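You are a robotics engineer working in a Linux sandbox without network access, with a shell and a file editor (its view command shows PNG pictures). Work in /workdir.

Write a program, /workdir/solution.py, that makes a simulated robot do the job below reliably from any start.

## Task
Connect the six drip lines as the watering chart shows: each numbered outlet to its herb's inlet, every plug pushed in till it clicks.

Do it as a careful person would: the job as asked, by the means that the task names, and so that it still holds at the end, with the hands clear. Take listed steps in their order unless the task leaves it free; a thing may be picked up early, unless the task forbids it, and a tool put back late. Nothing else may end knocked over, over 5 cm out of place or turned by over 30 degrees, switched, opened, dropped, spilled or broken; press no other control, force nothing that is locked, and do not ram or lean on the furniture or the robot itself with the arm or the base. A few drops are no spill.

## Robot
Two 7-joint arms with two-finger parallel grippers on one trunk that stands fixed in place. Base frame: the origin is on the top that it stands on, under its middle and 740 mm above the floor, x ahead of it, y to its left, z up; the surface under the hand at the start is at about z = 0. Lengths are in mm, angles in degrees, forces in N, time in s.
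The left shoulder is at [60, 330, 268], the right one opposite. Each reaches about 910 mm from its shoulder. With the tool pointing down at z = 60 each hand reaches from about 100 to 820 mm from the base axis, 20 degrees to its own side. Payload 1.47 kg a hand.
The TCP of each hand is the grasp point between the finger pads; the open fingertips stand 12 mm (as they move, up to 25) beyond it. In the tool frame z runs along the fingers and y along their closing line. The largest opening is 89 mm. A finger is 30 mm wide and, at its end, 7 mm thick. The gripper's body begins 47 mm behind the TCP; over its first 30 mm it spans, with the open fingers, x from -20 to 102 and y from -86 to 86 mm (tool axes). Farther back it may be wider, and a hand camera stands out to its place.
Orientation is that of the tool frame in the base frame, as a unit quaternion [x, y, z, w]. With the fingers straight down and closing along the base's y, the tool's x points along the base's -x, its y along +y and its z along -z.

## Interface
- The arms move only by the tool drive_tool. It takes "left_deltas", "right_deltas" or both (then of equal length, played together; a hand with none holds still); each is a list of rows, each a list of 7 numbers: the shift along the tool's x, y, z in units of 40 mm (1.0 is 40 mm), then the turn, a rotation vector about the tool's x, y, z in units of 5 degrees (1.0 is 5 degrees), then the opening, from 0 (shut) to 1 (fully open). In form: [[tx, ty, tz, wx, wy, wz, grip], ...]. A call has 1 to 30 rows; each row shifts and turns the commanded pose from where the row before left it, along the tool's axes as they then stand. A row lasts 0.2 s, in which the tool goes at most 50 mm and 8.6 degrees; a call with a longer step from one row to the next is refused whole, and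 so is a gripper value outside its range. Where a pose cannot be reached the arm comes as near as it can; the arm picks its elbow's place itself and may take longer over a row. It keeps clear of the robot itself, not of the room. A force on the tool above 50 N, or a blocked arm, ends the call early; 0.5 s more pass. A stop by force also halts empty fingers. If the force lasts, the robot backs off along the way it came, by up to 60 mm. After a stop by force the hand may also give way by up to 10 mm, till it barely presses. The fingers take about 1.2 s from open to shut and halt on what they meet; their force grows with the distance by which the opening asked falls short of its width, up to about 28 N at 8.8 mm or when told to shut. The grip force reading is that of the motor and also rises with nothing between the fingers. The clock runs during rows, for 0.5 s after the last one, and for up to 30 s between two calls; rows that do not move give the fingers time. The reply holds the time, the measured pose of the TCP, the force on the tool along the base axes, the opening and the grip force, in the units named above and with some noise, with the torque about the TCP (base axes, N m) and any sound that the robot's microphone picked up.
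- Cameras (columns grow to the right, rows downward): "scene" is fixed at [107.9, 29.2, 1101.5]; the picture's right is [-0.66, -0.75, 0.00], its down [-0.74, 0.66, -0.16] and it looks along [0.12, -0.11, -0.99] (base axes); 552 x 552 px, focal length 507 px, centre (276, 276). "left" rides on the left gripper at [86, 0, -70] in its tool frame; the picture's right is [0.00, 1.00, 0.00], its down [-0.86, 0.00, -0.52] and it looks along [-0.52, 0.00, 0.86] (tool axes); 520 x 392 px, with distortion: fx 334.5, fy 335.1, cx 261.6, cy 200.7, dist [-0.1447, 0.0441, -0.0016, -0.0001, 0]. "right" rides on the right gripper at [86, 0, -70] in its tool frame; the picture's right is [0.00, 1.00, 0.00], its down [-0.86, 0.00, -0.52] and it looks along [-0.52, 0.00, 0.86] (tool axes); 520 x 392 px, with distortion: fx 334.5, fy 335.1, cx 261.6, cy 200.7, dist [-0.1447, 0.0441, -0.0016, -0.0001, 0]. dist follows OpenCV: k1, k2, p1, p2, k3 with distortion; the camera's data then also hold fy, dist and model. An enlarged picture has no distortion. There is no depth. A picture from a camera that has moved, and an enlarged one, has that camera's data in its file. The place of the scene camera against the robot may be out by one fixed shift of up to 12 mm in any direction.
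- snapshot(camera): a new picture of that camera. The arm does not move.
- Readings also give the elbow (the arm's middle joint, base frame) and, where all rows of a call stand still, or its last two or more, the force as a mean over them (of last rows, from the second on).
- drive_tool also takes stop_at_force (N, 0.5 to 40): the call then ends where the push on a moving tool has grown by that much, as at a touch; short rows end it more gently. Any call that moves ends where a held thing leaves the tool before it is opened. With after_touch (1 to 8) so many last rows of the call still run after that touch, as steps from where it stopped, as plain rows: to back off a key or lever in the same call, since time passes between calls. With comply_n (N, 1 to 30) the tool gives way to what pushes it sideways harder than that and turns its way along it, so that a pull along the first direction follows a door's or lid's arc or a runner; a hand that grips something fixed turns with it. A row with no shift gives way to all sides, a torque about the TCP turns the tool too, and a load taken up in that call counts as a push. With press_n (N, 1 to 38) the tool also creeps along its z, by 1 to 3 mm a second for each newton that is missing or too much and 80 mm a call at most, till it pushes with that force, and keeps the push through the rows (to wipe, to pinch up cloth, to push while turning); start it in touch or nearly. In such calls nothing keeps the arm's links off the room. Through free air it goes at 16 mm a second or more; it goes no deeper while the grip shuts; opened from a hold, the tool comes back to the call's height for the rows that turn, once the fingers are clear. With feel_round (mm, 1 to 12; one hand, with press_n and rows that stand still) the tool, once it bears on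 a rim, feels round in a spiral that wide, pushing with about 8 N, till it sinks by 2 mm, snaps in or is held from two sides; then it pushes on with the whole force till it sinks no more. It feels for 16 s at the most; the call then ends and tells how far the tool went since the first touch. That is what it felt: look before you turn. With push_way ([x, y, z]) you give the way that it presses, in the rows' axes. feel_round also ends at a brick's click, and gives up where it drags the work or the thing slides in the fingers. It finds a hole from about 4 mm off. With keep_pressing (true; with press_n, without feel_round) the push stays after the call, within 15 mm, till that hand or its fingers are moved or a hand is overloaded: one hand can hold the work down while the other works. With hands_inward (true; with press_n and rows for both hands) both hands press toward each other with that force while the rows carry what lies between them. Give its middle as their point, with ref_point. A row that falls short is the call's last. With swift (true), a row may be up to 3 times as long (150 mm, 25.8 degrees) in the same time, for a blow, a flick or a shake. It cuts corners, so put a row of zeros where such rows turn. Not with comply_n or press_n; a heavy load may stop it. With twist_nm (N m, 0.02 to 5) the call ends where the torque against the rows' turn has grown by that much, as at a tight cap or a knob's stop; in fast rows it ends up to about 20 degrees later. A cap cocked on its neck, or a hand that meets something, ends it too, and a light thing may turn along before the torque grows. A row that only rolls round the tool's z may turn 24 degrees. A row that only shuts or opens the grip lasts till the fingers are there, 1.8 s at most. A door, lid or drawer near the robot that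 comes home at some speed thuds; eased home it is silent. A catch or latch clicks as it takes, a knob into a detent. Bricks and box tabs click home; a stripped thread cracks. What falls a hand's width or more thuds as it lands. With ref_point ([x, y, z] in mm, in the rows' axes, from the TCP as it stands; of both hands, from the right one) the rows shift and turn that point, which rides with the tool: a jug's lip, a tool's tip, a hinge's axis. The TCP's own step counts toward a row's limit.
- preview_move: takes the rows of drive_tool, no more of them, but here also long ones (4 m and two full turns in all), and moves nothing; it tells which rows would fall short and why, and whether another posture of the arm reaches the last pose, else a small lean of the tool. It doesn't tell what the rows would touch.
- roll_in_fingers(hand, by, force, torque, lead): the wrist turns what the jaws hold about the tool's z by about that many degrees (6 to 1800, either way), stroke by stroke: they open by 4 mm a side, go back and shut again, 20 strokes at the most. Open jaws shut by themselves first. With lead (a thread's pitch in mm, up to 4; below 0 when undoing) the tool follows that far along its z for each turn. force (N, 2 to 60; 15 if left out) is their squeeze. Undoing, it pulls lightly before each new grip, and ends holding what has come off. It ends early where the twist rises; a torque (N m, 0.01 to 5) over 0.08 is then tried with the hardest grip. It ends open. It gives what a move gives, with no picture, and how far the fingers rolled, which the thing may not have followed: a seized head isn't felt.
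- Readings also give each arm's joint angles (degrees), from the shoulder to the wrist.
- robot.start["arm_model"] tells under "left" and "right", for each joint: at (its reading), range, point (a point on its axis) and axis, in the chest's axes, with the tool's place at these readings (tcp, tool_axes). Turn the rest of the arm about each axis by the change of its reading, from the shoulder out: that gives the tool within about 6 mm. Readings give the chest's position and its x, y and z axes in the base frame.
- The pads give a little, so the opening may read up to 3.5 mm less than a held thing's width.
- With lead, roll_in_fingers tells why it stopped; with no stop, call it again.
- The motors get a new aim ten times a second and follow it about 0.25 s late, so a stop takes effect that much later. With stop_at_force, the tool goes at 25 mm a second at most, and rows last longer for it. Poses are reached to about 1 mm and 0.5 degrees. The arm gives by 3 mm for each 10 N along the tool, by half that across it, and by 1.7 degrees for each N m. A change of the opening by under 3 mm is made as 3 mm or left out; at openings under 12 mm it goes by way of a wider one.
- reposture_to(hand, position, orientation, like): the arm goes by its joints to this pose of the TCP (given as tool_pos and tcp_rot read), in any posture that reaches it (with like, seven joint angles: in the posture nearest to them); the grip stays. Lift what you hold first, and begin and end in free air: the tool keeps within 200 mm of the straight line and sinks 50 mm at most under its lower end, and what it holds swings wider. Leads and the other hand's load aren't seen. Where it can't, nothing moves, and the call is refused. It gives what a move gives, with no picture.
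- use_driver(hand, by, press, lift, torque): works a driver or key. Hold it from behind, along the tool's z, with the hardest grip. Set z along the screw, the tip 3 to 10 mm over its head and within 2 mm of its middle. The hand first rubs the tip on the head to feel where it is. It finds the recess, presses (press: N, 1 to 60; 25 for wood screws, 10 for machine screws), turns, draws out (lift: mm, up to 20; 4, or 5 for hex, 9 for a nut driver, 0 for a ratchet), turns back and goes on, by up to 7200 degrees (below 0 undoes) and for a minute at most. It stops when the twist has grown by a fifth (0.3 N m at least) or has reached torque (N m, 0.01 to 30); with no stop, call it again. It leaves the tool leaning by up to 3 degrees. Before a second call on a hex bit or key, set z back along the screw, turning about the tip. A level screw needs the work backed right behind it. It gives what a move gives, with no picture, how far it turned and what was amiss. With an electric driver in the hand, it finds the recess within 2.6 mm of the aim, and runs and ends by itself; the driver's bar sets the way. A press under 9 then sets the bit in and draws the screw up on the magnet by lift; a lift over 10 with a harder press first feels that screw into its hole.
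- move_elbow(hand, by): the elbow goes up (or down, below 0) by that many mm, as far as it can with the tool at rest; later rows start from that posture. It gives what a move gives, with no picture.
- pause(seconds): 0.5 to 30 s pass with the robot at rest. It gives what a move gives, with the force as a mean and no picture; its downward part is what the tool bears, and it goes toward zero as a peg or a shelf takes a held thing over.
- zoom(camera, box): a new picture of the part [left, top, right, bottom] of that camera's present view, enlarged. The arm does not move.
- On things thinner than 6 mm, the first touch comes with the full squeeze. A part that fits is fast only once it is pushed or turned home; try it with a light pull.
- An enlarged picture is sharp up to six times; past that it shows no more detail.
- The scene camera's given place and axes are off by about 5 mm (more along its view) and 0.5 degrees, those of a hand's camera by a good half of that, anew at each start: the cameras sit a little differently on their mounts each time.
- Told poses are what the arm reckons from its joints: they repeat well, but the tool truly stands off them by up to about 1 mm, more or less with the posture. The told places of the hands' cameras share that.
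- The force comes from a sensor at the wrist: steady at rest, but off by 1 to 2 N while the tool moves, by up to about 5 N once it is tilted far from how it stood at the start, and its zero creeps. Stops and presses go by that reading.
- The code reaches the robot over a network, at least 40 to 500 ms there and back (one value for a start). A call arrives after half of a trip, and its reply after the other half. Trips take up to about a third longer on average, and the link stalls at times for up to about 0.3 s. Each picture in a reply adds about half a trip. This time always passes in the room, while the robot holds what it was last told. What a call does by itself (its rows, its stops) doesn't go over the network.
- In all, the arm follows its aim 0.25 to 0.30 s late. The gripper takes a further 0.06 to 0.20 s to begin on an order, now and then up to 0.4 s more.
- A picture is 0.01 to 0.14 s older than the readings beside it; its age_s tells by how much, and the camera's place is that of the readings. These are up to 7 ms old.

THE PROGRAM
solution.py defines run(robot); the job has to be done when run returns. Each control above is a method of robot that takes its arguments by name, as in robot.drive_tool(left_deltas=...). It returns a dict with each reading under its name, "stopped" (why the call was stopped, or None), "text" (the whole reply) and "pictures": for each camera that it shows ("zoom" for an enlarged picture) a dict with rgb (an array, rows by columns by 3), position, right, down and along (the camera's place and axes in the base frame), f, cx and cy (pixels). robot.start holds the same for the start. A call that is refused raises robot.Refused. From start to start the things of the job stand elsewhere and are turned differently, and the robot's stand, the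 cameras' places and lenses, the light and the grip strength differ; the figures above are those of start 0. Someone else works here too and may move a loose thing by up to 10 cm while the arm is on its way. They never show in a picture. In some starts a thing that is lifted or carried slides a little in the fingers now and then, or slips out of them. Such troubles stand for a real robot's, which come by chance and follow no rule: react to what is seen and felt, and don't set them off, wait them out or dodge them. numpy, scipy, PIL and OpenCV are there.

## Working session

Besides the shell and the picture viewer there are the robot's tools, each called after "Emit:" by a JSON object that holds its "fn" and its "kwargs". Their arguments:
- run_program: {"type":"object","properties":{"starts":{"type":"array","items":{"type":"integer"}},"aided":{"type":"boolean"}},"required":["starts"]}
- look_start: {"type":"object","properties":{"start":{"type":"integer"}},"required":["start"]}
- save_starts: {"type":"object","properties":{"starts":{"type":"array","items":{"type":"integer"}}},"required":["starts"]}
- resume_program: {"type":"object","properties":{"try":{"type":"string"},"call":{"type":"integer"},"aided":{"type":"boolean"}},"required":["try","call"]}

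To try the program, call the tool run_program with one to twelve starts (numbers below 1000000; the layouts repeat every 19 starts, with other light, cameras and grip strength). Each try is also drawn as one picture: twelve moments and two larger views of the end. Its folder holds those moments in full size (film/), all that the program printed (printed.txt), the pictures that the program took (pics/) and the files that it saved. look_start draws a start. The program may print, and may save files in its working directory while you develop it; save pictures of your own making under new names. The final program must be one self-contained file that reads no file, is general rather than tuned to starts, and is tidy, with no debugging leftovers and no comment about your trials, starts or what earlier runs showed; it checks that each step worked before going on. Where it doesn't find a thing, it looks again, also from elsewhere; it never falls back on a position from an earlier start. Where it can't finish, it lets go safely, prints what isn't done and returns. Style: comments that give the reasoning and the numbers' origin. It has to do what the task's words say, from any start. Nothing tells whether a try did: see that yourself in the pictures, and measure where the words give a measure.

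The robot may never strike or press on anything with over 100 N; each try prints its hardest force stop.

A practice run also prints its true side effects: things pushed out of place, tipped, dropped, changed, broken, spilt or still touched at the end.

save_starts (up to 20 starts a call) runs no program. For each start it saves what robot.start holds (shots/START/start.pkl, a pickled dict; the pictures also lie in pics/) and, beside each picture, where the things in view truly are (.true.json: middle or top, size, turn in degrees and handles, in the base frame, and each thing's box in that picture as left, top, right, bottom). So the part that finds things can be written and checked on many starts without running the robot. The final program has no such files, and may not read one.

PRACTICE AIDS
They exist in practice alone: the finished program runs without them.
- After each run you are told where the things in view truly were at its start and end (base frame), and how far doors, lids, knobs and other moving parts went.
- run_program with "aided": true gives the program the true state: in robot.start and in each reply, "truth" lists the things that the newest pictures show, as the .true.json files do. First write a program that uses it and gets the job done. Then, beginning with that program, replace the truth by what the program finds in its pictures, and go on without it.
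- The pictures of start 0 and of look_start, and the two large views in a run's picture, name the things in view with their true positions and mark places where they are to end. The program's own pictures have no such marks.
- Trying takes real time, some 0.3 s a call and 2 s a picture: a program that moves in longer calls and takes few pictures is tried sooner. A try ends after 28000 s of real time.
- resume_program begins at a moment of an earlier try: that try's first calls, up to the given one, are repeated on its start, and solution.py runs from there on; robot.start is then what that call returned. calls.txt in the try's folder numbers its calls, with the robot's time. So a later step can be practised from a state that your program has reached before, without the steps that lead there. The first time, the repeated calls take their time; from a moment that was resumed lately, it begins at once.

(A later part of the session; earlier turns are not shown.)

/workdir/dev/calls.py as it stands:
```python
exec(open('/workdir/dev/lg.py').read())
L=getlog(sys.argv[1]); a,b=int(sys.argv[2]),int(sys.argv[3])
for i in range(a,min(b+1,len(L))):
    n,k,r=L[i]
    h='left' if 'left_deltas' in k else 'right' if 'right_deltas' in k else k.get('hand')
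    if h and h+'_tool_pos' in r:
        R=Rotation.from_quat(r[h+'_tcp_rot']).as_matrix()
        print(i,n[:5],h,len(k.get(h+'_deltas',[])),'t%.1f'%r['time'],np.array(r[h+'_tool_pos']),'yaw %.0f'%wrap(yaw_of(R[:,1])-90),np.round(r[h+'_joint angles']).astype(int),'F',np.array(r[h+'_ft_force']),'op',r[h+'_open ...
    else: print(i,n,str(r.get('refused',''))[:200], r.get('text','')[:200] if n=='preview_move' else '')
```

Emit:
{"fn": "run_program", "kwargs": {"starts": [107,100,111,112,113,114,115,116,117,126,101,103], "aided": true}}

```text
start 107: the program ran to its end; ended at 992 s after 563 calls; force stops 0; side effects: none; picture: runs/030_start107/film.png
truly, at the start (base frame, mm): red drip line middle [217.0, -108.0, 5.0]; red plug middle [197.0, 198.0, 9.0], turned -105.0 degrees; red plug middle [232.0, -415.0, 9.0], turned -32.0 degrees; blue drip line middle [239.0, -3.0, 7.0]; blue plug middle [210.0, 300.0, 9.0], turned -123.0 degrees; blue plug middle [347.0, -280.0, 9.0], turned -50.0 degrees; yellow drip line middle [261.0, -69.0, 5.0]; yellow plug middle [251.0, 238.0, 9.0], turned -43.0 degrees; yellow plug middle [271.0, -376.0, 9.0], turned -103.0 degrees; green drip line middle [299.0, -23.0, 5.0]; green plug middle [295.0, 284.0, 9.0], turned -72.0 degrees; green plug middle [295.0, -330.0, 9.0], turned -74.0 degrees; orange drip line middle [323.0, -102.0, 5.0]; orange plug middle [342.0, 205.0, 9.0], turned -50.0 degrees; orange plug middle [304.0, -408.0, 9.0], turned -93.0 degrees; white drip line middle [367.0, -25.0, 5.0]
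truly, at the end (base frame, mm): red drip line middle [276.0, -246.0, 16.0]; red plug middle [428.0, -150.0, 42.0], turned -57.0 degrees; red plug middle [428.0, -350.0, 42.0], turned -103.0 degrees; blue drip line middle [283.0, 40.0, 21.0]; blue plug middle [428.0, 130.0, 42.0], turned -32.0 degrees; blue plug middle [428.0, -114.0, 42.0], turned -116.0 degrees; yellow drip line middle [320.0, 53.0, 26.0]; yellow plug middle [428.0, 230.0, 42.0], turned -89.0 degrees; yellow plug middle [428.0, 30.0, 42.0], turned -43.0 degrees; green drip line middle [345.0, -200.0, 28.0]; green plug middle [428.0, -78.0, 42.0], turned 150.0 degrees; green plug middle [428.0, -449.0, 42.0], turned -129.0 degrees; orange drip line middle [347.0, 84.0, 30.0]; orange plug middle [428.0, 329.0, 42.0], turned -87.0 degrees; orange plug middle [428.0, -42.0, 42.0], turned 141.0 degrees; white drip line middle [357.0, -133.0, 21.0]

start 100: the program ran to its end; ended at 1271 s after 669 calls; force stops 0; side effects: none; picture: runs/030_start100/film.png
truly, at the start (base frame, mm): red drip line middle [217.0, -195.0, 5.0]; red plug middle [217.0, 112.0, 9.0], turned -110.0 degrees; red plug middle [217.0, -502.0, 9.0], turned -45.0 degrees; blue drip line middle [240.0, -123.0, 5.0]; blue plug middle [238.0, 184.0, 9.0], turned -125.0 degrees; blue plug middle [243.0, -430.0, 9.0], turned -108.0 degrees; yellow drip line middle [256.0, -190.0, 5.0]; yellow plug middle [260.0, 117.0, 9.0], turned -38.0 degrees; yellow plug middle [252.0, -497.0, 9.0], turned -112.0 degrees; green drip line middle [298.0, -182.0, 5.0]; green plug middle [301.0, 125.0, 9.0], turned -81.0 degrees; green plug middle [294.0, -489.0, 9.0], turned -74.0 degrees; orange drip line middle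 [338.0, -194.0, 5.0]; orange plug middle [341.0, 113.0, 9.0], turned 63.0 degrees; orange plug middle [343.0, -501.0, 9.0], turned 94.0 degrees; white drip line middle [363.0, -126.0, 5.0]
truly, at the end (base frame, mm): red drip line middle [276.0, -342.0, 20.0]; red plug middle [428.0, -250.0, 42.0], turned -122.0 degrees; red plug middle [428.0, -450.0, 42.0], turned -92.0 degrees; blue drip line middle [303.0, -348.0, 19.0]; blue plug middle [428.0, -178.0, 42.0], turned 111.0 degrees; blue plug middle [428.0, -550.0, 42.0], turned -89.0 degrees; yellow drip line middle [287.0, -8.0, 42.0]; yellow plug middle [428.0, 130.0, 42.0], turned -90.0 degrees; yellow plug middle [428.0, -70.0, 42.0], turned -152.0 degrees; green drip line middle [313.0, 8.0, 20.0]; green plug middle [428.0, 229.0, 42.0], turned -88.0 degrees; green plug middle [428.0, -142.0, 42.0], turned 95.0 degrees; orange drip line middle [329.0, -161.0, 19.0]; orange plug middle [428.0, 30.0, 42.0], turned -89.0 degrees; orange plug middle [428.0, -214.0, 42.0], turned -97.0 degrees; white drip line middle [332.0, -197.0, 19.0]

start 111: the program ran to its end; ended at 1401 s after 692 calls; force stops 0; side effects: none; picture: runs/030_start111/film.png
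truly, at the start (base frame, mm): red drip line middle [203.0, -107.0, 5.0]; red plug middle [201.0, 200.0, 9.0], turned -105.0 degrees; red plug middle [204.0, -414.0, 9.0], turned -52.0 degrees; blue drip line middle [228.0, -25.0, 5.0]; blue plug middle [221.0, 283.0, 9.0], turned -137.0 degrees; blue plug middle [235.0, -332.0, 9.0], turned -60.0 degrees; yellow drip line middle [279.0, -98.0, 5.0]; yellow plug middle [274.0, 208.0, 9.0], turned -42.0 degrees; yellow plug middle [308.0, -402.0, 9.0], turned -85.0 degrees; green drip line middle [279.0, -6.0, 7.0]; green plug middle [285.0, 298.0, 9.0], turned -29.0 degrees; green plug middle [192.0, -290.0, 9.0], turned -122.0 degrees; orange drip line middle [326.0, -99.0, 5.0]; orange plug middle [319.0, 208.0, 9.0], turned -60.0 degrees; orange plug middle [332.0, -406.0, 9.0], turned -102.0 degrees; white drip line middle [350.0, -22.0, 5.0]
truly, at the end (base frame, mm): red drip line middle [317.0, 116.0, 22.0]; red plug middle [428.0, 330.0, 42.0], turned 89.0 degrees; red plug middle [428.0, -42.0, 42.0], turned 83.0 degrees; blue drip line middle [316.0, 59.0, 21.0]; blue plug middle [428.0, 229.0, 42.0], turned 91.0 degrees; blue plug middle [428.0, 30.0, 42.0], turned 17.0 degrees; yellow drip line middle [314.0, -55.0, 20.0]; yellow plug middle [428.0, 130.0, 42.0], turned -82.0 degrees; yellow plug middle [428.0, -114.0, 42.0], turned -9.0 degrees; green drip line middle [326.0, -173.0, 26.0]; green plug middle [428.0, -150.0, 42.0], turned 36.0 degrees; green plug middle [428.0, -350.0, 42.0], turned -91.0 degrees; orange drip line middle [315.0, -233.0, 19.0]; orange plug middle [428.0, -78.0, 42.0], turned 85.0 degrees; orange plug middle [428.0, -450.0, 42.0], turned 106.0 degrees; white drip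 line middle [354.0, -108.0, 15.0]

start 112: the program ran to its end; ended at 1343 s after 695 calls; force stops 0; side effects: none; picture: runs/030_start112/film.png
truly, at the start (base frame, mm): red drip line middle [203.0, -53.0, 5.0]; red plug middle [203.0, 254.0, 9.0], turned -105.0 degrees; red plug middle [204.0, -360.0, 9.0], turned -45.0 degrees; blue drip line middle [239.0, -23.0, 5.0]; blue plug middle [238.0, 284.0, 9.0], turned -136.0 degrees; blue plug middle [239.0, -330.0, 9.0], turned -100.0 degrees; yellow drip line middle [268.0, -108.0, 5.0]; yellow plug middle [269.0, 199.0, 9.0], turned -44.0 degrees; yellow plug middle [268.0, -415.0, 9.0], turned -112.0 degrees; green drip line middle [323.0, -28.0, 5.0]; green plug middle [330.0, 279.0, 9.0], turned -74.0 degrees; green plug middle [315.0, -335.0, 9.0], turned -75.0 degrees; orange drip line middle [351.0, -111.0, 5.0]; orange plug middle [340.0, 196.0, 9.0], turned -40.0 degrees; orange plug middle [364.0, -418.0, 9.0], turned -157.0 degrees; white drip line middle [370.0, -25.0, 5.0]
truly, at the end (base frame, mm): red drip line middle [294.0, 111.0, 17.0]; red plug middle [428.0, 230.0, 42.0], turned 77.0 degrees; red plug middle [428.0, 30.0, 42.0], turned -76.0 degrees; blue drip line middle [326.0, -175.0, 22.0]; blue plug middle [428.0, -150.0, 42.0], turned 136.0 degrees; blue plug middle [428.0, -350.0, 42.0], turned 89.0 degrees; yellow drip line middle [318.0, 105.0, 19.0]; yellow plug middle [428.0, 330.0, 42.0], turned -89.0 degrees; yellow plug middle [428.0, -42.0, 42.0], turned 24.0 degrees; green drip line middle [350.0, -205.0, 20.0]; green plug middle [428.0, -78.0, 42.0], turned -69.0 degrees; green plug middle [428.0, -450.0, 42.0], turned -91.0 degrees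; orange drip line middle [355.0, -65.0, 20.0]; orange plug middle [428.0, 130.0, 42.0], turned -90.0 degrees; orange plug middle [428.0, -114.0, 42.0], turned 136.0 degrees; white drip line middle [309.0, -111.0, 15.0]

start 113: the program ran to its end; ended at 1206 s after 689 calls; force stops 1, the hardest at 50 N; side effects: none; picture: runs/030_start113/film.png
truly, at the start (base frame, mm): red drip line middle [205.0, -195.0, 5.0]; red plug middle [205.0, 112.0, 9.0], turned -113.0 degrees; red plug middle [205.0, -502.0, 9.0], turned -46.0 degrees; blue drip line middle [246.0, -117.0, 5.0]; blue plug middle [252.0, 190.0, 9.0], turned -124.0 degrees; blue plug middle [240.0, -424.0, 9.0], turned -95.0 degrees; yellow drip line middle [266.0, -208.0, 5.0]; yellow plug middle [262.0, 98.0, 9.0], turned -43.0 degrees; yellow plug middle [276.0, -515.0, 9.0], turned -104.0 degrees; green drip line middle [311.0, -122.0, 5.0]; green plug middle [326.0, 184.0, 9.0], turned -73.0 degrees; green plug middle [295.0, -429.0, 9.0], turned -66.0 degrees; orange drip line middle [346.0, -206.0, 5.0]; orange plug middle [340.0, 101.0, 9.0], turned -22.0 degrees; orange plug middle [355.0, -513.0, 9.0], turned -94.0 degrees; white drip line middle [373.0, -127.0, 5.0]
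truly, at the end (base frame, mm): red drip line middle [316.0, -33.0, 19.0]; red plug middle [428.0, 130.0, 42.0], turned 26.0 degrees; red plug middle [428.0, -70.0, 42.0], turned 53.0 degrees; blue drip line middle [311.0, -278.0, 24.0]; blue plug middle [428.0, -249.0, 43.0], turned 147.0 degrees; blue plug middle [428.0, -450.0, 42.0], turned -152.0 degrees; yellow drip line middle [312.0, 10.0, 20.0]; yellow plug middle [428.0, 229.0, 42.0], turned -150.0 degrees; yellow plug middle [428.0, -142.0, 42.0], turned 176.0 degrees; green drip line middle [316.0, -327.0, 19.0]; green plug middle [428.0, -178.0, 42.0], turned -38.0 degrees; green plug middle [428.0, -550.0, 42.0], turned -91.0 degrees; orange drip line middle [338.0, -157.0, 24.0]; orange plug middle [428.0, 30.0, 42.0], turned -91.0 degrees; orange plug middle [428.0, -214.0, 42.0], turned 111.0 degrees; white drip line middle [311.0, -279.0, 18.0]

start 114: the program ran to its end; ended at 1007 s after 576 calls; force stops 0; side effects: none; picture: runs/030_start114/film.png
truly, at the start (base frame, mm): red drip line middle [236.0, -199.0, 5.0]; red plug middle [254.0, 107.0, 9.0], turned -3.0 degrees; red plug middle [223.0, -506.0, 9.0], turned -117.0 degrees; blue drip line middle [207.0, -108.0, 5.0]; blue plug middle [213.0, -414.0, 9.0], turned -117.0 degrees; yellow drip line middle [277.0, -196.0, 7.0]; yellow plug middle [271.0, 110.0, 9.0], turned 2.0 degrees; yellow plug middle [278.0, -503.0, 9.0], turned -177.0 degrees; green drip line middle [282.0, -135.0, 8.0]; green plug middle [288.0, 172.0, 9.0], turned -1.0 degrees; green plug middle [236.0, -437.0, 9.0], turned 169.0 degrees; orange drip line middle [335.0, -197.0, 5.0]; orange plug middle [328.0, 110.0, 9.0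], turned -69.0 degrees; orange plug middle [342.0, -504.0, 9.0], turned -93.0 degrees; white drip line middle [348.0, -113.0, 5.0]; white plug middle [345.0, 194.0, 9.0], turned -80.0 degrees
truly, at the end (base frame, mm): red drip line middle [286.0, -2.0, 21.0]; red plug middle [428.0, 130.0, 42.0], turned -90.0 degrees; red plug middle [428.0, -70.0, 42.0], turned -73.0 degrees; blue drip line middle [276.0, -355.0, 23.0]; blue plug middle [428.0, -250.0, 43.0], turned 156.0 degrees; blue plug middle [428.0, -450.0, 42.0], turned -117.0 degrees; yellow drip line middle [318.0, 5.0, 22.0]; yellow plug middle [428.0, 230.0, 42.0], turned -90.0 degrees; yellow plug middle [428.0, -142.0, 42.0], turned -90.0 degrees; green drip line middle [321.0, -320.0, 21.0]; green plug middle [428.0, -178.0, 42.0], turned 157.0 degrees; green plug middle [428.0, -550.0, 42.0], turned -91.0 degrees; orange drip line middle [336.0, -138.0, 20.0]; orange plug middle [428.0, 30.0, 42.0], turned 168.0 degrees; orange plug middle [428.0, -215.0, 42.0], turned -89.0 degrees; white drip line middle [299.0, -217.0, 16.0]

start 115: the program ran to its end; ended at 1333 s after 655 calls; force stops 0; side effects: none; picture: runs/030_start115/film.png
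truly, at the start (base frame, mm): red drip line middle [224.0, -111.0, 5.0]; red plug middle [213.0, 195.0, 9.0], turned -105.0 degrees; red plug middle [236.0, -418.0, 9.0], turned -56.0 degrees; blue drip line middle [224.0, -26.0, 6.0]; blue plug middle [237.0, 281.0, 9.0], turned -126.0 degrees; blue plug middle [217.0, -332.0, 9.0], turned -143.0 degrees; yellow drip line middle [267.0, -101.0, 5.0]; yellow plug middle [265.0, 206.0, 9.0], turned -41.0 degrees; yellow plug middle [270.0, -408.0, 9.0], turned -125.0 degrees; green drip line middle [303.0, -13.0, 5.0]; green plug middle [307.0, 293.0, 9.0], turned -55.0 degrees; green plug middle [255.0, -313.0, 9.0], turned -112.0 degrees; orange drip line middle [324.0, -109.0, 5.0]; orange plug middle [328.0, 198.0, 9.0], turned -42.0 degrees; orange plug middle [317.0, -416.0, 9.0], turned -97.0 degrees; white drip line middle [370.0, -26.0, 5.0]
truly, at the end (base frame, mm): red drip line middle [301.0, 89.0, 28.0]; red plug middle [428.0, 230.0, 42.0], turned 90.0 degrees; red plug middle [428.0, 30.0, 42.0], turned 82.0 degrees; blue drip line middle [275.0, -246.0, 19.0]; blue plug middle [428.0, -150.0, 42.0], turned -100.0 degrees; blue plug middle [428.0, -350.0, 42.0], turned -134.0 degrees; yellow drip line middle [326.0, 106.0, 20.0]; yellow plug middle [428.0, 330.0, 43.0], turned 94.0 degrees; yellow plug middle [428.0, -42.0, 42.0], turned 58.0 degrees; green drip line middle [312.0, -235.0, 17.0]; green plug middle [428.0, -78.0, 42.0], turned -23.0 degrees; green plug middle [428.0, -450.0, 42.0], turned 153.0 degrees; orange drip line middle [316.0, -41.0, 17.0]; orange plug middle [428.0, 130.0, 42.0], turned -89.0 degrees; orange plug middle [428.0, -114.0, 42.0], turned -176.0 degrees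; white drip line middle [362.0, -161.0, 14.0]

start 116: the program ran to its end; ended at 135 s after 66 calls; force stops 0; side effects: none; picture: runs/030_start116/film.png
truly, at the start (base frame, mm): red drip line middle [205.0, -13.0, 5.0]; red plug middle [207.0, 294.0, 9.0], turned -98.0 degrees; red plug middle [203.0, -320.0, 9.0], turned -46.0 degrees; blue drip line middle [221.0, 69.0, 5.0]; blue plug middle [221.0, 376.0, 9.0], turned -133.0 degrees; blue plug middle [221.0, -238.0, 9.0], turned -97.0 degrees; yellow drip line middle [264.0, 0.0, 5.0]; yellow plug middle [265.0, 307.0, 9.0], turned -41.0 degrees; yellow plug middle [264.0, -307.0, 9.0], turned -113.0 degrees; green drip line middle [299.0, 55.0, 5.0]; green plug middle [297.0, 362.0, 9.0], turned -73.0 degrees; green plug middle [301.0, -252.0, 9.0], turned 89.0 degrees; orange drip line middle [346.0, -7.0, 6.0]; orange plug middle [334.0, 299.0, 9.0], turned -22.0 degrees; orange plug middle [369.0, -313.0, 9.0], turned -143.0 degrees; white drip line middle [344.0, 91.0, 6.0]
truly, at the end (base frame, mm): red drip line middle [205.0, -13.0, 5.0]; red plug middle [207.0, 294.0, 9.0], turned -98.0 degrees; red plug middle [203.0, -320.0, 9.0], turned -46.0 degrees; blue drip line middle [221.0, 69.0, 5.0]; blue plug middle [221.0, 376.0, 9.0], turned -133.0 degrees; blue plug middle [221.0, -238.0, 9.0], turned -97.0 degrees; yellow drip line middle [264.0, 0.0, 5.0]; yellow plug middle [265.0, 307.0, 9.0], turned -41.0 degrees; yellow plug middle [264.0, -307.0, 9.0], turned -113.0 degrees; green drip line middle [299.0, 55.0, 5.0]; green plug middle [297.0, 362.0, 9.0], turned -73.0 degrees; green plug middle [301.0, -252.0, 9.0], turned 89.0 degrees; orange drip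 line middle [346.0, -7.0, 6.0]; orange plug middle [334.0, 299.0, 9.0], turned -22.0 degrees; orange plug middle [369.0, -313.0, 9.0], turned -143.0 degrees; white drip line middle [344.0, 91.0, 6.0]

start 117: the program ran to its end; ended at 944 s after 542 calls; force stops 0; side effects: none; picture: runs/030_start117/film.png
truly, at the start (base frame, mm): red drip line middle [205.0, -195.0, 5.0]; red plug middle [205.0, 112.0, 9.0], turned -103.0 degrees; red plug middle [205.0, -502.0, 9.0], turned -2.0 degrees; blue drip line middle [239.0, -109.0, 5.0]; blue plug middle [245.0, 198.0, 9.0], turned -142.0 degrees; blue plug middle [207.0, -412.0, 14.0], turned 34.0 degrees; yellow drip line middle [253.0, -208.0, 5.0]; yellow plug middle [265.0, 99.0, 9.0], turned -43.0 degrees; yellow plug middle [240.0, -515.0, 9.0], turned -98.0 degrees; green drip line middle [308.0, -129.0, 5.0]; green plug middle [321.0, 178.0, 9.0], turned -69.0 degrees; green plug middle [295.0, -436.0, 9.0], turned -76.0 degrees; orange drip line middle [333.0, -202.0, 5.0]; orange plug middle [343.0, 104.0, 9.0], turned -40.0 degrees; orange plug middle [340.0, -509.0, 9.0], turned -112.0 degrees; white drip line middle [363.0, -123.0, 5.0]
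truly, at the end (base frame, mm): red drip line middle [275.0, 15.0, 20.0]; red plug middle [428.0, 130.0, 42.0], turned -88.0 degrees; red plug middle [428.0, -70.0, 42.0], turned 78.0 degrees; blue drip line middle [323.0, -278.0, 22.0]; blue plug middle [428.0, -250.0, 42.0], turned 115.0 degrees; blue plug middle [428.0, -450.0, 42.0], turned -173.0 degrees; yellow drip line middle [333.0, -2.0, 23.0]; yellow plug middle [428.0, 230.0, 42.0], turned 88.0 degrees; yellow plug middle [428.0, -142.0, 42.0], turned 76.0 degrees; green drip line middle [322.0, -323.0, 17.0]; green plug middle [428.0, -178.0, 42.0], turned 20.0 degrees; green plug middle [428.0, -550.0, 42.0], turned -91.0 degrees; orange drip line middle [325.0, -152.0, 20.0]; orange plug middle [428.0, 30.0, 42.0], turned -89.0 degrees; orange plug middle [428.0, -214.0, 42.0], turned 144.0 degrees; white drip line middle [351.0, -193.0, 20.0]

start 126: the program ran to its end; ended at 979 s after 609 calls; force stops 0; side effects: none; picture: runs/030_start126/film.png
truly, at the start (base frame, mm): red drip line middle [217.0, -108.0, 5.0]; red plug middle [197.0, 198.0, 9.0], turned -105.0 degrees; red plug middle [232.0, -415.0, 9.0], turned -32.0 degrees; blue drip line middle [239.0, -3.0, 7.0]; blue plug middle [210.0, 300.0, 9.0], turned -123.0 degrees; blue plug middle [347.0, -280.0, 9.0], turned -50.0 degrees; yellow drip line middle [261.0, -69.0, 5.0]; yellow plug middle [251.0, 238.0, 9.0], turned -43.0 degrees; yellow plug middle [271.0, -376.0, 9.0], turned -103.0 degrees; green drip line middle [299.0, -23.0, 5.0]; green plug middle [295.0, 284.0, 9.0], turned -72.0 degrees; green plug middle [295.0, -330.0, 9.0], turned -74.0 degrees; orange drip line middle [323.0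, -102.0, 5.0]; orange plug middle [342.0, 205.0, 9.0], turned -50.0 degrees; orange plug middle [304.0, -408.0, 9.0], turned -93.0 degrees; white drip line middle [367.0, -25.0, 5.0]
truly, at the end (base frame, mm): red drip line middle [276.0, -232.0, 18.0]; red plug middle [428.0, -150.0, 42.0], turned -33.0 degrees; red plug middle [428.0, -350.0, 42.0], turned -118.0 degrees; blue drip line middle [290.0, 29.0, 25.0]; blue plug middle [428.0, 130.0, 42.0], turned -34.0 degrees; blue plug middle [428.0, -114.0, 42.0], turned -152.0 degrees; yellow drip line middle [314.0, 60.0, 24.0]; yellow plug middle [427.0, 230.0, 42.0], turned 89.0 degrees; yellow plug middle [428.0, 30.0, 42.0], turned 63.0 degrees; green drip line middle [328.0, -212.0, 29.0]; green plug middle [428.0, -78.0, 42.0], turned 138.0 degrees; green plug middle [428.0, -449.0, 42.0], turned -91.0 degrees; orange drip line middle [325.0, 95.0, 20.0]; orange plug middle [428.0, 329.0, 42.0], turned -88.0 degrees; orange plug middle [428.0, -42.0, 42.0], turned 120.0 degrees; white drip line middle [348.0, -111.0, 18.0]

start 101: the program ran to its end; ended at 1382 s after 770 calls; force stops 0; side effects: none; picture: runs/030_start101/film.png
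truly, at the start (base frame, mm): red drip line middle [205.0, 5.0, 5.0]; red plug middle [205.0, 312.0, 9.0], turned -113.0 degrees; red plug middle [205.0, -302.0, 9.0], turned -46.0 degrees; blue drip line middle [228.0, 92.0, 5.0]; blue plug middle [236.0, 399.0, 9.0], turned -141.0 degrees; blue plug middle [220.0, -215.0, 9.0], turned -97.0 degrees; yellow drip line middle [266.0, -12.0, 5.0]; yellow plug middle [279.0, 295.0, 9.0], turned -43.0 degrees; yellow plug middle [254.0, -319.0, 9.0], turned -112.0 degrees; green drip line middle [301.0, 66.0, 5.0]; green plug middle [306.0, 373.0, 9.0], turned -77.0 degrees; green plug middle [296.0, -241.0, 9.0], turned -79.0 degrees; orange drip line middle [330.0, -5.0, 5.0]; orange plug middle [321.0, 302.0, 9.0], turned -39.0 degrees; orange plug middle [340.0, -312.0, 9.0], turned -108.0 degrees; white drip line middle [359.0, 62.0, 5.0]
truly, at the end (base frame, mm): red drip line middle [278.0, 249.0, 17.0]; red plug middle [428.0, 330.0, 42.0], turned 70.0 degrees; red plug middle [428.0, 130.0, 42.0], turned 143.0 degrees; blue drip line middle [314.0, -89.0, 22.0]; blue plug middle [428.0, -49.0, 42.0], turned 119.0 degrees; blue plug middle [428.0, -250.0, 42.0], turned 93.0 degrees; yellow drip line middle [330.0, 195.0, 21.0]; yellow plug middle [428.0, 430.0, 42.0], turned -89.0 degrees; yellow plug middle [428.0, 58.0, 42.0], turned -80.0 degrees; green drip line middle [303.0, -147.0, 19.0]; green plug middle [428.0, 22.0, 42.0], turned -19.0 degrees; green plug middle [428.0, -350.0, 42.0], turned 16.0 degrees; orange drip line middle [343.0, 29.0, 21.0]; orange plug middle [428.0, 230.0, 42.0], turned -89.0 degrees; orange plug middle [428.0, -15.0, 42.0], turned 157.0 degrees; white drip line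 middle [358.0, 2.0, 21.0]

start 103: the program ran to its end; ended at 1617 s after 825 calls; force stops 0; side effects: none; picture: runs/030_start103/film.png
truly, at the start (base frame, mm): red drip line middle [213.0, -107.0, 5.0]; red plug middle [206.0, 200.0, 9.0], turned -104.0 degrees; red plug middle [219.0, -414.0, 9.0], turned -44.0 degrees; blue drip line middle [243.0, -25.0, 5.0]; blue plug middle [240.0, 282.0, 9.0], turned -136.0 degrees; blue plug middle [246.0, -333.0, 9.0], turned -100.0 degrees; yellow drip line middle [276.0, -93.0, 5.0]; yellow plug middle [278.0, 215.0, 9.0], turned -44.0 degrees; yellow plug middle [273.0, -400.0, 9.0], turned -112.0 degrees; green drip line middle [318.0, -14.0, 5.0]; green plug middle [319.0, 293.0, 9.0], turned -77.0 degrees; green plug middle [317.0, -321.0, 9.0], turned -78.0 degrees; orange drip line middle [332.0, -85.0, 5.0]; orange plug middle [334.0, 222.0, 9.0], turned -41.0 degrees; orange plug middle [330.0, -392.0, 9.0], turned -110.0 degrees; white drip line middle [370.0, -25.0, 5.0]
truly, at the end (base frame, mm): red drip line middle [309.0, 62.0, 25.0]; red plug middle [428.0, 229.0, 42.0], turned -12.0 degrees; red plug middle [428.0, 30.0, 42.0], turned 89.0 degrees; blue drip line middle [300.0, -180.0, 22.0]; blue plug middle [423.0, -148.0, 42.0], turned 73.0 degrees; blue plug middle [428.0, -349.0, 42.0], turned -102.0 degrees; yellow drip line middle [302.0, 128.0, 18.0]; yellow plug middle [428.0, 330.0, 42.0], turned -89.0 degrees; yellow plug middle [428.0, -42.0, 42.0], turned 135.0 degrees; green drip line middle [311.0, -233.0, 18.0]; green plug middle [428.0, -78.0, 42.0], turned -74.0 degrees; green plug middle [428.0, -450.0, 42.0], turned -92.0 degrees; orange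 drip line middle [313.0, -56.0, 22.0]; orange plug middle [428.0, 130.0, 42.0], turned -89.0 degrees; orange plug middle [428.0, -114.0, 42.0], turned 141.0 degrees; white drip line middle [336.0, -147.0, 19.0]
```

```bash
cd /workdir; cat runs/030_start116/printed.txt | cut -c1-200 | head -30; for s in 107 100 111 112 113 114 115 117 126 101 103; do echo "== $s"; grep -E "Trying|Looking|Stopped|done|All six|Error|pop|corrected|touched" runs/030_start$s/printed.txt | cut -c1-170; done
```

```text
[14] mount [ 0.  -0.9  3. ]
[23] mount [ 5.3 -0.9 -6. ]
[23] ring strengths [0.35, 0.33, 0.32, 0.32, 0.31, 0.3, 0.19, 0.17, 0.15, 0.13, 0.1, 0.1, 0.02]
[25] Looking again: some writing could not be made out.
[34] mount [ 0.  -0.9  3.1]
[43] mount [ 5.3 -0.8 -6. ]
[43] ring strengths [0.37, 0.35, 0.34, 0.34, 0.34, 0.33, 0.2, 0.19, 0.17, 0.13, 0.13, 0.12, 0.04]
[45] Looking again: some writing could not be made out.
[54] mount [-0.  -0.9  3.1]
[63] mount [ 5.4 -0.9 -6.2]
[63] ring strengths [0.33, 0.33, 0.31, 0.29, 0.28, 0.28, 0.16, 0.13, 0.13, 0.12, 0.09, 0.08, 0.03]
[65] Looking again: some writing could not be made out.
[66] Not done: the sockets or the chart could not be made out, so no line is connected.
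                                                                                                                                                                                                        
== 107
[297] corrected 5.3
[563] All six lines are connected as the chart shows.
== 100
[472] Trying again: the fingers find no room at the orange plug.
[669] All six lines are connected as the chart shows.
== 111
[254] Trying again: the fingers missed the green plug.
[692] All six lines are connected as the chart shows.
== 112
[52] corrected 5.4
[94] Trying again: the white plug sits badly in the fingers.
[695] All six lines are connected as the chart shows.
== 113
[209] Trying again: the left arm cannot take the yellow plug where it has to go.
[319] Trying again: the fingers missed the yellow plug.
[328] Trying again: there is no free place on the mat.
[336] Trying again: the fingers fit nowhere round the yellow line.
[530] corrected 5.5
[619] Trying again: the fingers missed the yellow plug.
[689] All six lines are connected as the chart shows.
== 114
[576] All six lines are connected as the chart shows.
== 115
[24] Looking again: some writing could not be made out.
[584] Trying again: the fingers find no room at the yellow plug.
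[655] All six lines are connected as the chart shows.
== 117
[542] All six lines are connected as the chart shows.
== 126
[49] corrected 6.2
[59] corrected 2.5
[479] Trying again: the fingers find no room at the orange plug.
[609] All six lines are connected as the chart shows.
== 101
[630] corrected 5.4
[687] Trying again: the fingers find no room at the yellow plug.
[770] All six lines are connected as the chart shows.
== 103
[349] Trying again: the blue plug has slipped out of the fingers.
[363] Trying again: the blue plug does not show clearly.
[378] Trying again: the blue plug does not show clearly.
[392] Trying again: the blue plug does not show clearly.
[402] Trying again: the fingers fit nowhere round the blue line.
[410] Trying again: there is no free place on the mat.
[424] Trying again: the blue plug does not show clearly.
[433] Trying again: the fingers fit nowhere round the blue line.
[587] Trying again: the blue plug does not show clearly.
[708] Trying again: the blue plug does not show clearly.
[742] Trying again: there is no free place on the mat.
[756] Trying again: the blue plug does not show clearly.
[786] Trying again: the blue plug lies too close to the boxes.
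[795] Trying again: the blue plug lies too close to the boxes.
[803] Trying again: there is no free place on the mat.
[814] Trying again: the fingers do not fit round the blue line.
[824] Trying again: the blue plug lies too close to the boxes.
[825] Not done: no plug is in outlet 6 from the left.
```

```bash
cd /workdir && cat src/e_rig.py src/d_fit.py
```

```text
# ------------------------------------------------------ sockets and the chart

@dataclass(eq=False)
class Socket:
    centre: np.ndarray
    axis: np.ndarray = None        # the way a plug goes in
    name: str = ""
    is_outlet: bool = False
    partner: "Socket" = None       # the socket that the chart joins it to
    colour: str = None             # of the plug that is in it
    pressed: int = 0               # how often a plug in it had to be pushed again

    @property
    def yaw(self):
        return yaw_of(self.axis)

    @property
    def seat(self):
        """The middle of a plug's body when it is home."""
        return self.centre - BODY_HALF * self.axis


def ring_response(rgb):
    """How much each place of a 1 mm grid looks like a brass ring around a dark hole."""
    light = rgb.mean(2)
    brass = blur((rgb[..., 1] - rgb[..., 2]) / (blur(light, 6) + 20), 0.7)

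    def around(image, radius):
        angles = np.radians(np.arange(0, 360, 30))
        return np.array([np.roll(image, (round(radius * np.sin(a)), round(radius * np.cos(a))), (0, 1))
                         for a in angles])

    # Two thirds of the way round, the ring has to be yellower than both its sides.
    ring = around(brass, (RING_INNER + RING_OUTER) / 2) - np.maximum(around(brass, RING_OUTER + 3), brass)
    return blur(np.sort(ring, 0)[3:8].mean(0), 0.7)


def find_rings(views):
    """The twelve places where at least two views agree on a ring, or fewer if some are missing."""
    depths = np.arange(150, 251, 3) + min(view.eye[0] for view in views)
    heights = np.arange(10, 90)
    ys = np.arange(-700, 700)
    volume = np.zeros((len(depths), len(heights), len(ys)), np.float32)
    for layer, x in zip(volume, depths):
        votes = np.zeros((len(views),) + layer.shape, np.float32)
        for vote, view in zip(votes, views):
            near = view.sees(np.stack(np.broadcast_arrays(x, ys, heights.mean()), -1))
            points = np.stack(np.broadcast_arrays(x, ys[near], heights[:, None]), -1)
            vote[:, near] = ring_response(view.colours(points)) * view.sees(points, 12)
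        layer[:] = np.sort(votes, 0)[-2]
    best, rings, strengths = volume.max(0), [], []
    for _ in range(13):
        row, column = np.unravel_index(best.argmax(), best.shape)
        rings.append(np.array([depths[volume[:, row, column].argmax()], ys[column], heights[row]], float))
        strengths.append(best[row, column])
        best[:, max(column - 20, 0):column + 21] = 0
    print('ring strengths', np.round(np.float64(strengths), 2).tolist())  #DBG
    return [ring for ring, s in zip(rings[:12], strengths) if s > max(1.2 * strengths[12], 0.03)]


def spokes(axis, angles):
    """Unit vectors round a level axis; the one at 90 degrees points up."""
    angles = np.radians(angles)[:, None]
    return np.cos(angles) * np.cross(UP, axis) + np.sin(angles) * UP


def fit_ring(views, centre, axis, spread):
    """The middle of a socket from the edges of its ring and rim, and how clearly they show."""
    circle = spokes(axis, np.arange(0, 360, 12))
    for gap, spread in ((1.0, spread), (0.4, 0.5)):
        images = []
        for view in views:
            px_per_mm = view.focal[0] / np.linalg.norm(centre - view.eye)
            rgb = blur(view.rgb, max(0.7 * gap * px_per_mm, 0.5))
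            images.append((rgb[..., 1] - rgb[..., 2], rgb.mean(2)))

        def score(centres):
            total = 0
            for view, (brass, light) in zip(views, images):
                def on(image, radius):
                    return sample(image, view.project(centres[:, None] + radius * circle))
                steps = [on(brass, RING_OUTER - gap) - on(brass, RING_OUTER + gap),
                         on(brass, RING_INNER + gap) - on(brass, RING_INNER - gap),
                         on(light, RIM) - (on(light, RIM - 1.2) + on(light, RIM + 1.2)) / 2]
                total = total + np.mean([np.arcsinh(step / 10).mean(1) for step in steps], 0)
            return total / len(views)

        centre, clarity = search(score, centre, spread)
    return centre, clarity


def make_sockets(rings, views):
    """Sockets from left to right. Those of one box share a face, whose normal they get."""
    sockets = []
    for ring in sorted(rings, key=lambda ring: -ring[1]):
        nearest = sorted(views, key=lambda view: view.aside(ring))[:3]
        centre, _ = fit_ring([v for v in nearest if v.sees(ring, 12)], ring, heading(0), 1.5)
        sockets.append(Socket(centre))
    for socket in sockets:
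        # Outlets stand 35 mm apart, inlets 98 mm.
        socket.is_outlet = any(0 < np.linalg.norm(socket.centre - other.centre) < 60 for other in sockets)
    if len(sockets) != 12 or sum(socket.is_outlet for socket in sockets) != 6:
        raise Setback("six outlets and six inlets were not found")
    for _, box in itertools.groupby(sockets, lambda socket: socket.is_outlet):
        box = list(box)
        x, y, _ = np.array([socket.centre for socket in box]).T
        slope = np.polyfit(y, x, 1)[0] if len(box) > 1 else 0.0
        for socket in box:
            socket.axis = unit([1.0, -slope, 0.0])
    return sockets


def blobs(mask, least):
    """Boxes (left, top, width, height, area) of the mask's parts, and the mask without smaller ones."""
    _, labels, stats, _ = cv2.connectedComponentsWithStats(mask.astype(np.uint8))
    keep = 1 + np.flatnonzero(stats[1:, 4] >= least)
    return stats[keep], np.isin(labels, keep)


def otsu(values):
    return cv2.threshold(np.clip(values, 0, 255).astype(np.uint8), 0, 255, cv2.THRESH_OTSU)[0]


def glyph(ink, mask):
    """A word or digit cut out and brought to one size, so that a dot product compares two."""
    if not len(rows):
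        raise Setback("some writing could not be made out")
    cut = ink[rows.min():rows.max() + 1, columns.min():columns.max() + 1]
    small = blur(cv2.resize(cut, (96, 24), interpolation=cv2.INTER_AREA), 1.3)
    return unit((small - small.mean()).ravel())


def without_rim(mask):
    """The mask without those parts that touch its border."""
    labels, _ = ndimage.label(mask)
    return mask & ~np.isin(labels, np.concatenate([labels[0], labels[-1], labels[:, 0], labels[:, -1]]))


def read_label(socket, views):
    """The white digit or word on the face above a socket, seen square on."""
    view = min(views, key=lambda view: view.aside(socket.centre))
    half = 17 if socket.is_outlet else 48          # half way to the next socket
    left, up = np.meshgrid(np.arange(half, -half, -0.4), np.arange(46, 9, -0.4))
    points = socket.centre + left[..., None] * np.cross(UP, socket.axis) + up[..., None] * UP
    ink = view.colours(points).min(2)
    return glyph(ink, without_rim(blobs(ink > otsu(ink), 60)[1]))


def read_chart(view, foot):
    """The chart's rows as (digit, word). A row is a dark tile with a digit, an arrow and a word."""
    # Seen square on; the board leans back by about 20 degrees.
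    lean = np.array([np.sin(np.radians(20)), 0, np.cos(np.radians(20))])
    left, up = np.meshgrid(np.arange(220, -220, -0.6), np.arange(380, -50, -0.6))
    points = foot + left[..., None] * heading(90) + up[..., None] * lean
    grey = view.colours(points).mean(2)
    paper = blur(cv2.morphologyEx(blur(grey, 1.5), cv2.MORPH_CLOSE, np.ones((91, 91))), 10)
    ink = 1 - grey / paper
    marks, dark = blobs(ink > 0.33, 60)
    x, y, w, h, area = marks.T
    # Tiles measure about 40 by 33 mm and stand in one column.
    tiles = marks[(w > 50) & (w < 90) & (h > 42) & (h < 80) & (area > 0.6 * w * h)]
    tiles = [t for t in tiles if (np.abs(tiles[:, 0] - t[0]) < 30).sum() >= 4]
    if len(tiles) != 6:
        raise Setback("the chart's six rows were not found")
    rows = []
    for left, top, width, height, _ in sorted(tiles, key=lambda tile: tile[1]):
        tile = np.s_[top + 2:top + height - 2, left + 2:left + width - 2]
        digit = glyph(-ink[tile], without_rim(blobs(~dark[tile], 60)[1]))
        in_row = (x > left + width) & (np.abs(y + h / 2 - top - height / 2) < height / 4) & (h < height)
        row = marks[in_row & (h > height / 6)]
        row = row[np.argsort(row[:, 0])]
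        if len(row) < 2:
            raise Setback("a row of the chart could not be read")
        # The word follows the arrow and ends at the first gap wider than those between letters.
        gaps = row[2:, 0] - row[1:-1, 0] - row[1:-1, 2]
        letters = row[1:2 + int(np.argmax(np.append(gaps > height / 3, True)))]
        mask = np.zeros_like(dark)
        for lx, ly, lw, lh, _ in letters:
            mask[ly:ly + lh, lx:lx + lw] = True
        rows.append((digit, glyph(ink, mask)))
    return rows


def pair_sockets(sockets, rows, views):
    """Join outlets to inlets by matching the chart's writing to the labels above the sockets."""
    chosen = []
    for column, is_outlet in enumerate((True, False)):
        group = [socket for socket in sockets if socket.is_outlet == is_outlet]
        likeness = np.array([row[column] for row in rows]) @ np.array([read_label(s, views) for s in group]).T
        order = linear_sum_assignment(-likeness)[1]
        print('likeness', np.round(likeness[np.arange(6), order], 2).tolist(), 'next', np.round(np.sort(likeness, 1)[:, -2], 2).tolist(), order)  #DBG
        if (likeness.argmax(1) != order).any():
            raise Setback("the chart's writing does not match the labels clearly")
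        for i, socket in enumerate(group):
            socket.name = f"{'outlet' if is_outlet else 'inlet'} {i + 1} from the left"
        chosen.append([group[i] for i in order])
    for outlet, inlet in zip(*chosen):
        outlet.partner, inlet.partner = inlet, outlet


# ------------------------------------------------- fitting shapes to pictures

def blur(image, sigma):
    return cv2.GaussianBlur(np.asarray(image, np.float32), (0, 0), sigma)


def search(score, start, spread, rounds=8, count=400):
    """Maximise a vectorised score by the cross-entropy method: (best, its score)."""
    rng = np.random.default_rng(0)
    best = np.array(start, float)
    tries = best + rng.standard_normal((3 * count, len(best))) * spread
    for _ in range(rounds):
        tries[0] = best
        scores = score(tries)
        elite = tries[np.argsort(-scores)[:count // 8]]
        best = elite[0]
        # Spread about the best try, not the mean, so the search does not close in too early.
        mix = rng.standard_normal((count, len(elite))) / np.sqrt(len(elite))
        tries = elite[:len(elite) // 4].mean(0) + 0.9 * mix @ (elite - best)
    return best, float(scores.max())


def across(view, image, a, b, inside, gap, count=7):
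    """Mean step of an image across the segments a-b, inner side minus outer, and their lengths in px."""
    t = ((np.arange(count) + 0.5) / count)[:, None]
    ua, ub = view.project(a), view.project(b)
    if view.dist.any():
        uv = view.project(a[..., None, :] + (b - a)[..., None, :] * t)
    else:
        uv = ua[..., None, :] + (ub - ua)[..., None, :] * t
    normal = unit(ub - ua)[..., ::-1] * [1, -1]
    normal *= np.sign((normal * (view.project(inside) - ua)).sum(-1, keepdims=True))
    offset = gap * normal[..., None, :]
    step = sample(image, uv + offset) - sample(image, uv - offset)
    return step.mean(2), np.linalg.norm(ub - ua, axis=-1)


def mount_error(camera, views):
    """How far the camera sits from its given place, in tool axes, judged by the open fingers.

    In the mean of several pictures the dark fingers stay and the background fades.
    """
    grey = np.mean([view.rgb.mean(2) for view in views], 0)
    edges = np.concatenate([FINGER_EDGES, FINGER_EDGES * [1, -1, 1]])
    inside = np.array([[4, 46 * np.sign(edge[0, 1]), -4] for edge in edges])
    shift = np.zeros(3)
    for sigma, spread in ((2.5, 3.5), (0.8, 0.5)):
        image = blur(grey, sigma)

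        def score(shifts):
            s = shifts[:, None]
            step, _ = across(camera, image, edges[:, 0] - s, edges[:, 1] - s, inside - s, sigma)
            return np.sqrt(np.maximum(-step, 0)).mean(1)

        shift, _ = search(score, shift, spread)
    return shift
```

```bash
cd /workdir && cat dev/multi.py dev/lg.py dev/replay.py | head -90; python3 dev/calls.py 030_start116 0 26 | cut -c1-150; python3 dev/multi.py 3 030_start116:7 030_start116:10 030_start116:12 030_start116:14 030_start116:23 030_start116:25
```

```text
# dev/multi.py cols RUN:call ...
exec(open('/workdir/dev/lg.py').read())
cols=int(sys.argv[1]); ims=[]; C={}
for a in sys.argv[2:]:
    r,i=a.split(':'); i=int(i); L=C[r]=C.get(r) or getlog(r)
    while not L[i][2].get('pictures'): i-=1
    im=cv2.resize(np.ascontiguousarray(pic(L[i])['rgb'][::-1,::-1]),(440,332)); cv2.putText(im,f'{r} {i}',(3,14),0,0.5,(255,0,255),1); ims.append(im)
save('a.png',grid(ims,cols))
import pickle, glob, cv2, numpy as np, sys, os
np.set_printoptions(precision=1, suppress=True, linewidth=200)
for _f in sorted(glob.glob('/workdir/src/*.py')): exec(compile(open(_f).read(),_f,'exec'))
def getlog(run):
    return pickle.load(open(glob.glob(f'/workdir/runs/{run}')[0]+'/log.pkl','rb'))
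def pic(entry):
    p=dict(list(entry[2]['pictures'].values())[0]); p['rgb']=cv2.imdecode(p['rgb'],1); return p
def save(name,rgb): cv2.imwrite('/workdir/pics/'+name,np.clip(rgb,0,255).astype(np.uint8)[:,:,::-1])
def grid(ims,cols):
    ims=list(ims)
    while len(ims)%cols: ims.append(ims[0]*0)
    return np.vstack([np.hstack(ims[i:i+cols]) for i in range(0,len(ims),cols)])
def state_before(L,i):
    while 'left_tool_pos' not in L[i][2]: i-=1
    return L[i][2]
def draw_plug(view,plug,im=None,col=(255,0,255),S=1):
    im=cv2.resize(view.rgb,None,fx=S,fy=S,interpolation=cv2.INTER_CUBIC) if im is None else im
    c,n=prism(np.array([[*plug.centre,plug.yaw,plug.pitch,plug.roll]])); uv=(view.project(c[0])+0.5)*S-0.5
    L=lambda a,b: cv2.line(im,tuple(int(round(v)) for v in a),tuple(int(round(v)) for v in b),col,1)
    for k in range(6):
        if n[0,k]@(view.eye-c[0,0,k])>0:
            L(uv[0,k],uv[1,k]); L(uv[0,(k+1)%6],uv[1,(k+1)%6]); L(uv[1,k],uv[1,(k+1)%6])
        L(uv[0,k],uv[0,(k+1)%6])
    L((view.project(plug.centre+13*plug.axis)+.5)*S-.5,(view.project(plug.tip)+.5)*S-.5)
    return im
def plan_img(P):
    cols=dict(red=(255,0,0),orange=(255,128,0),yellow=(255,255,0),green=(0,200,0),blue=(0,80,255),white=(255,255,255))
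    im=sum(P.masks[c][...,None]*np.float32(cols[c]) for c in cols)+40*P.seen[...,None]
    return np.ascontiguousarray(im,np.float32)
def middle(v,z=9):
    d=v.axes@np.r_[(v.size/2-v.centre)/v.focal,1]; return v.eye+d*(z-v.eye[2])/d[2]
# offline: rebuild the job's state at each STEP of a run. usage: for job,line,i in replay(run): ...
exec(open('/workdir/dev/lg.py').read())
import re, builtins
PLANS=[]
def nums(s): return np.array([float(v) for v in s.split()])
class Fake:
    Refused=Exception
    def __init__(s,L): s.L=L; s.start=L[0][2]; s.log=[0]
    def snapshot(s,camera):
        p=dict(s.L[0][2]['pictures'][camera]); p['rgb']=cv2.imdecode(p['rgb'],1); return {'pictures':{camera:p}}
def replay(run):
    L=getlog(run); T=open(glob.glob(f'/workdir/runs/{run}')[0]+'/printed.txt').read().split('\n')
    job=Job(Fake(L)); mounts=[]; S={}; P={}
    for l in T:
        if m:=re.match(r'\[\d+\] mount \[(.*)\]',l): mounts.append(nums(m[1]))
        if m:=re.match(r'\[\d+\] (\w+let \d from the left) \[(.*)\] (\S+) (.*)',l):
            S[m[1]]=Socket(nums(m[2]),heading(float(m[3])),m[1],m[1][0]=='o'); P[m[1]]=m[4]
    for k in S: S[k].partner=S[P[k]]
    job.sockets=list(S.values()); job.middle=np.mean([s.centre for s in job.sockets if s.is_outlet],0)
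    for n,l in enumerate(T):
        if m:=re.match(r'\[(\d+)\] loose (-?1)',l):
            i,side=int(m[1]),int(m[2]); name='left' if side>0 else 'right'
            R=Rotation.from_quat(state_before(L,i)[name+'_tcp_rot']).as_matrix()
            views=[View(pic(L[j]),R@mounts[-1 if side>0 else -2]) for j in (i-1,i)]
            c=at_height(job.middle+[-160,side*280,0],LYING)
            plan=job.plans[side]=Plan(views,c-[190,310,0],c+[190,310,0],LYING,job.middle[0])
            job.loose[side]=[p for col in COLOURS for p in plan.plugs(col) if job.is_loose(p,plan)]
            yield 'look',job,i,side,l
        if m:=re.match(r'\[\d+\] seated\? (.* left) (\w+)',l): S[m[1]].colour=m[2]
        if m:=re.match(r'\[(\d+)\] STEP',l): yield 'step',job,int(m[1]),T[n:],l
def short(p): return '%s(%d,%d|%d %.2f)'%(p.colour[0],p.centre[0],p.centre[1],p.yaw,p.clarity)
0 start  
1 snapshot  
2 snapshot  
3 drive left 6 t2.3 [339.4 444.  319.7] yaw -0 [-71 -45  33 132  23  88 132] F [ 0.  -0.3  0.1] op 88.8  
4 drive right 6 t4.2 [339.5 -73.3 319.3] yaw 0 [  32  -20    8  122    3   78 -140] F [-0.1 -0.2 -0.3] op 88.8  
5 drive left 30 t10.9 [300.1 413.5 320.2] yaw 138 [ -3 -45 -10 138  -7  87 -52] F [ 0.1  0.1 -0.4] op 88.8  
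6 drive left 7 t13.1 [279.2 402.  333. ] yaw 90 [ 10 -52 -16 138 -12  93 -91] F [ 0.6  0.2 -0.3] op 88.8  
7 drive right 14 t16.8 [ 360.5 -483.9  196.2] yaw -33 [  -5  -43  -23  164  -30   39 -151] F [0.  0.  0.1] op 88.8  
8 snapshot  
9 drive right 8 t19.3 [ 349.1 -359.6  196.8] yaw -12 [  14  -58  -20  170  -30   48 -150] F [-0.1  0.1  0.3] op 88.8  
10 snapshot  
11 drive right 8 t21.9 [ 345.5 -226.5  197. ] yaw -0 [  30  -50   -5  168  -20   43 -142] F [-0.2 -0.1  0. ] op 88.8  
12 snapshot  
13 drive right 8 t24.5 [345.9 -70.6 196.8] yaw 0 [  35  -24   14  151  -17   39 -120] F [-0.1 -0.1  0.4] op 88.8  
14 snapshot  
15 drive right 19 t29.3 [ 278.6 -402.5  333.3] yaw -90 [ -1 -50 -10 138  -8  91 -97] F [-0.2  0.  -0.1] op 88.8  
16 drive left 15 t33.0 [361.9 484.2 198.6] yaw 33 [  16  -52  -41  161  -51   50 -136] F [-0.6 -0.1  0.4] op 88.8  
17 snapshot  
18 drive left 8 t35.7 [348.4 359.1 198.2] yaw 12 [  25  -62  -29  169  -41   54 -142] F [-0.5  0.4  0.5] op 88.8  
19 snapshot  
20 drive left 8 t38.3 [347.2 225.3 198.1] yaw 0 [  40  -51  -16  167  -31   47 -134] F [-0.4 -0.2  0.5] op 88.8  
21 snapshot  
22 drive left 8 t40.8 [346.3  70.8 198.9] yaw 0 [  48  -24    1  150  -25   42 -114] F [-0.4  0.1  0.7] op 88.8  
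23 snapshot  
24 drive left 10 t49.6 [299.   42.6 376.3] yaw -0 [  50  -38   15  136  -29   64 -108] F [-0.4 -0.2  1.1] op 88.8  
25 snapshot  
26 drive left 18 t54.1 [279.4 441.8 333.4] yaw 90 [ 16 -53 -25 136 -20  94 -91] F [0.1 0.  0. ] op 88.8  
```

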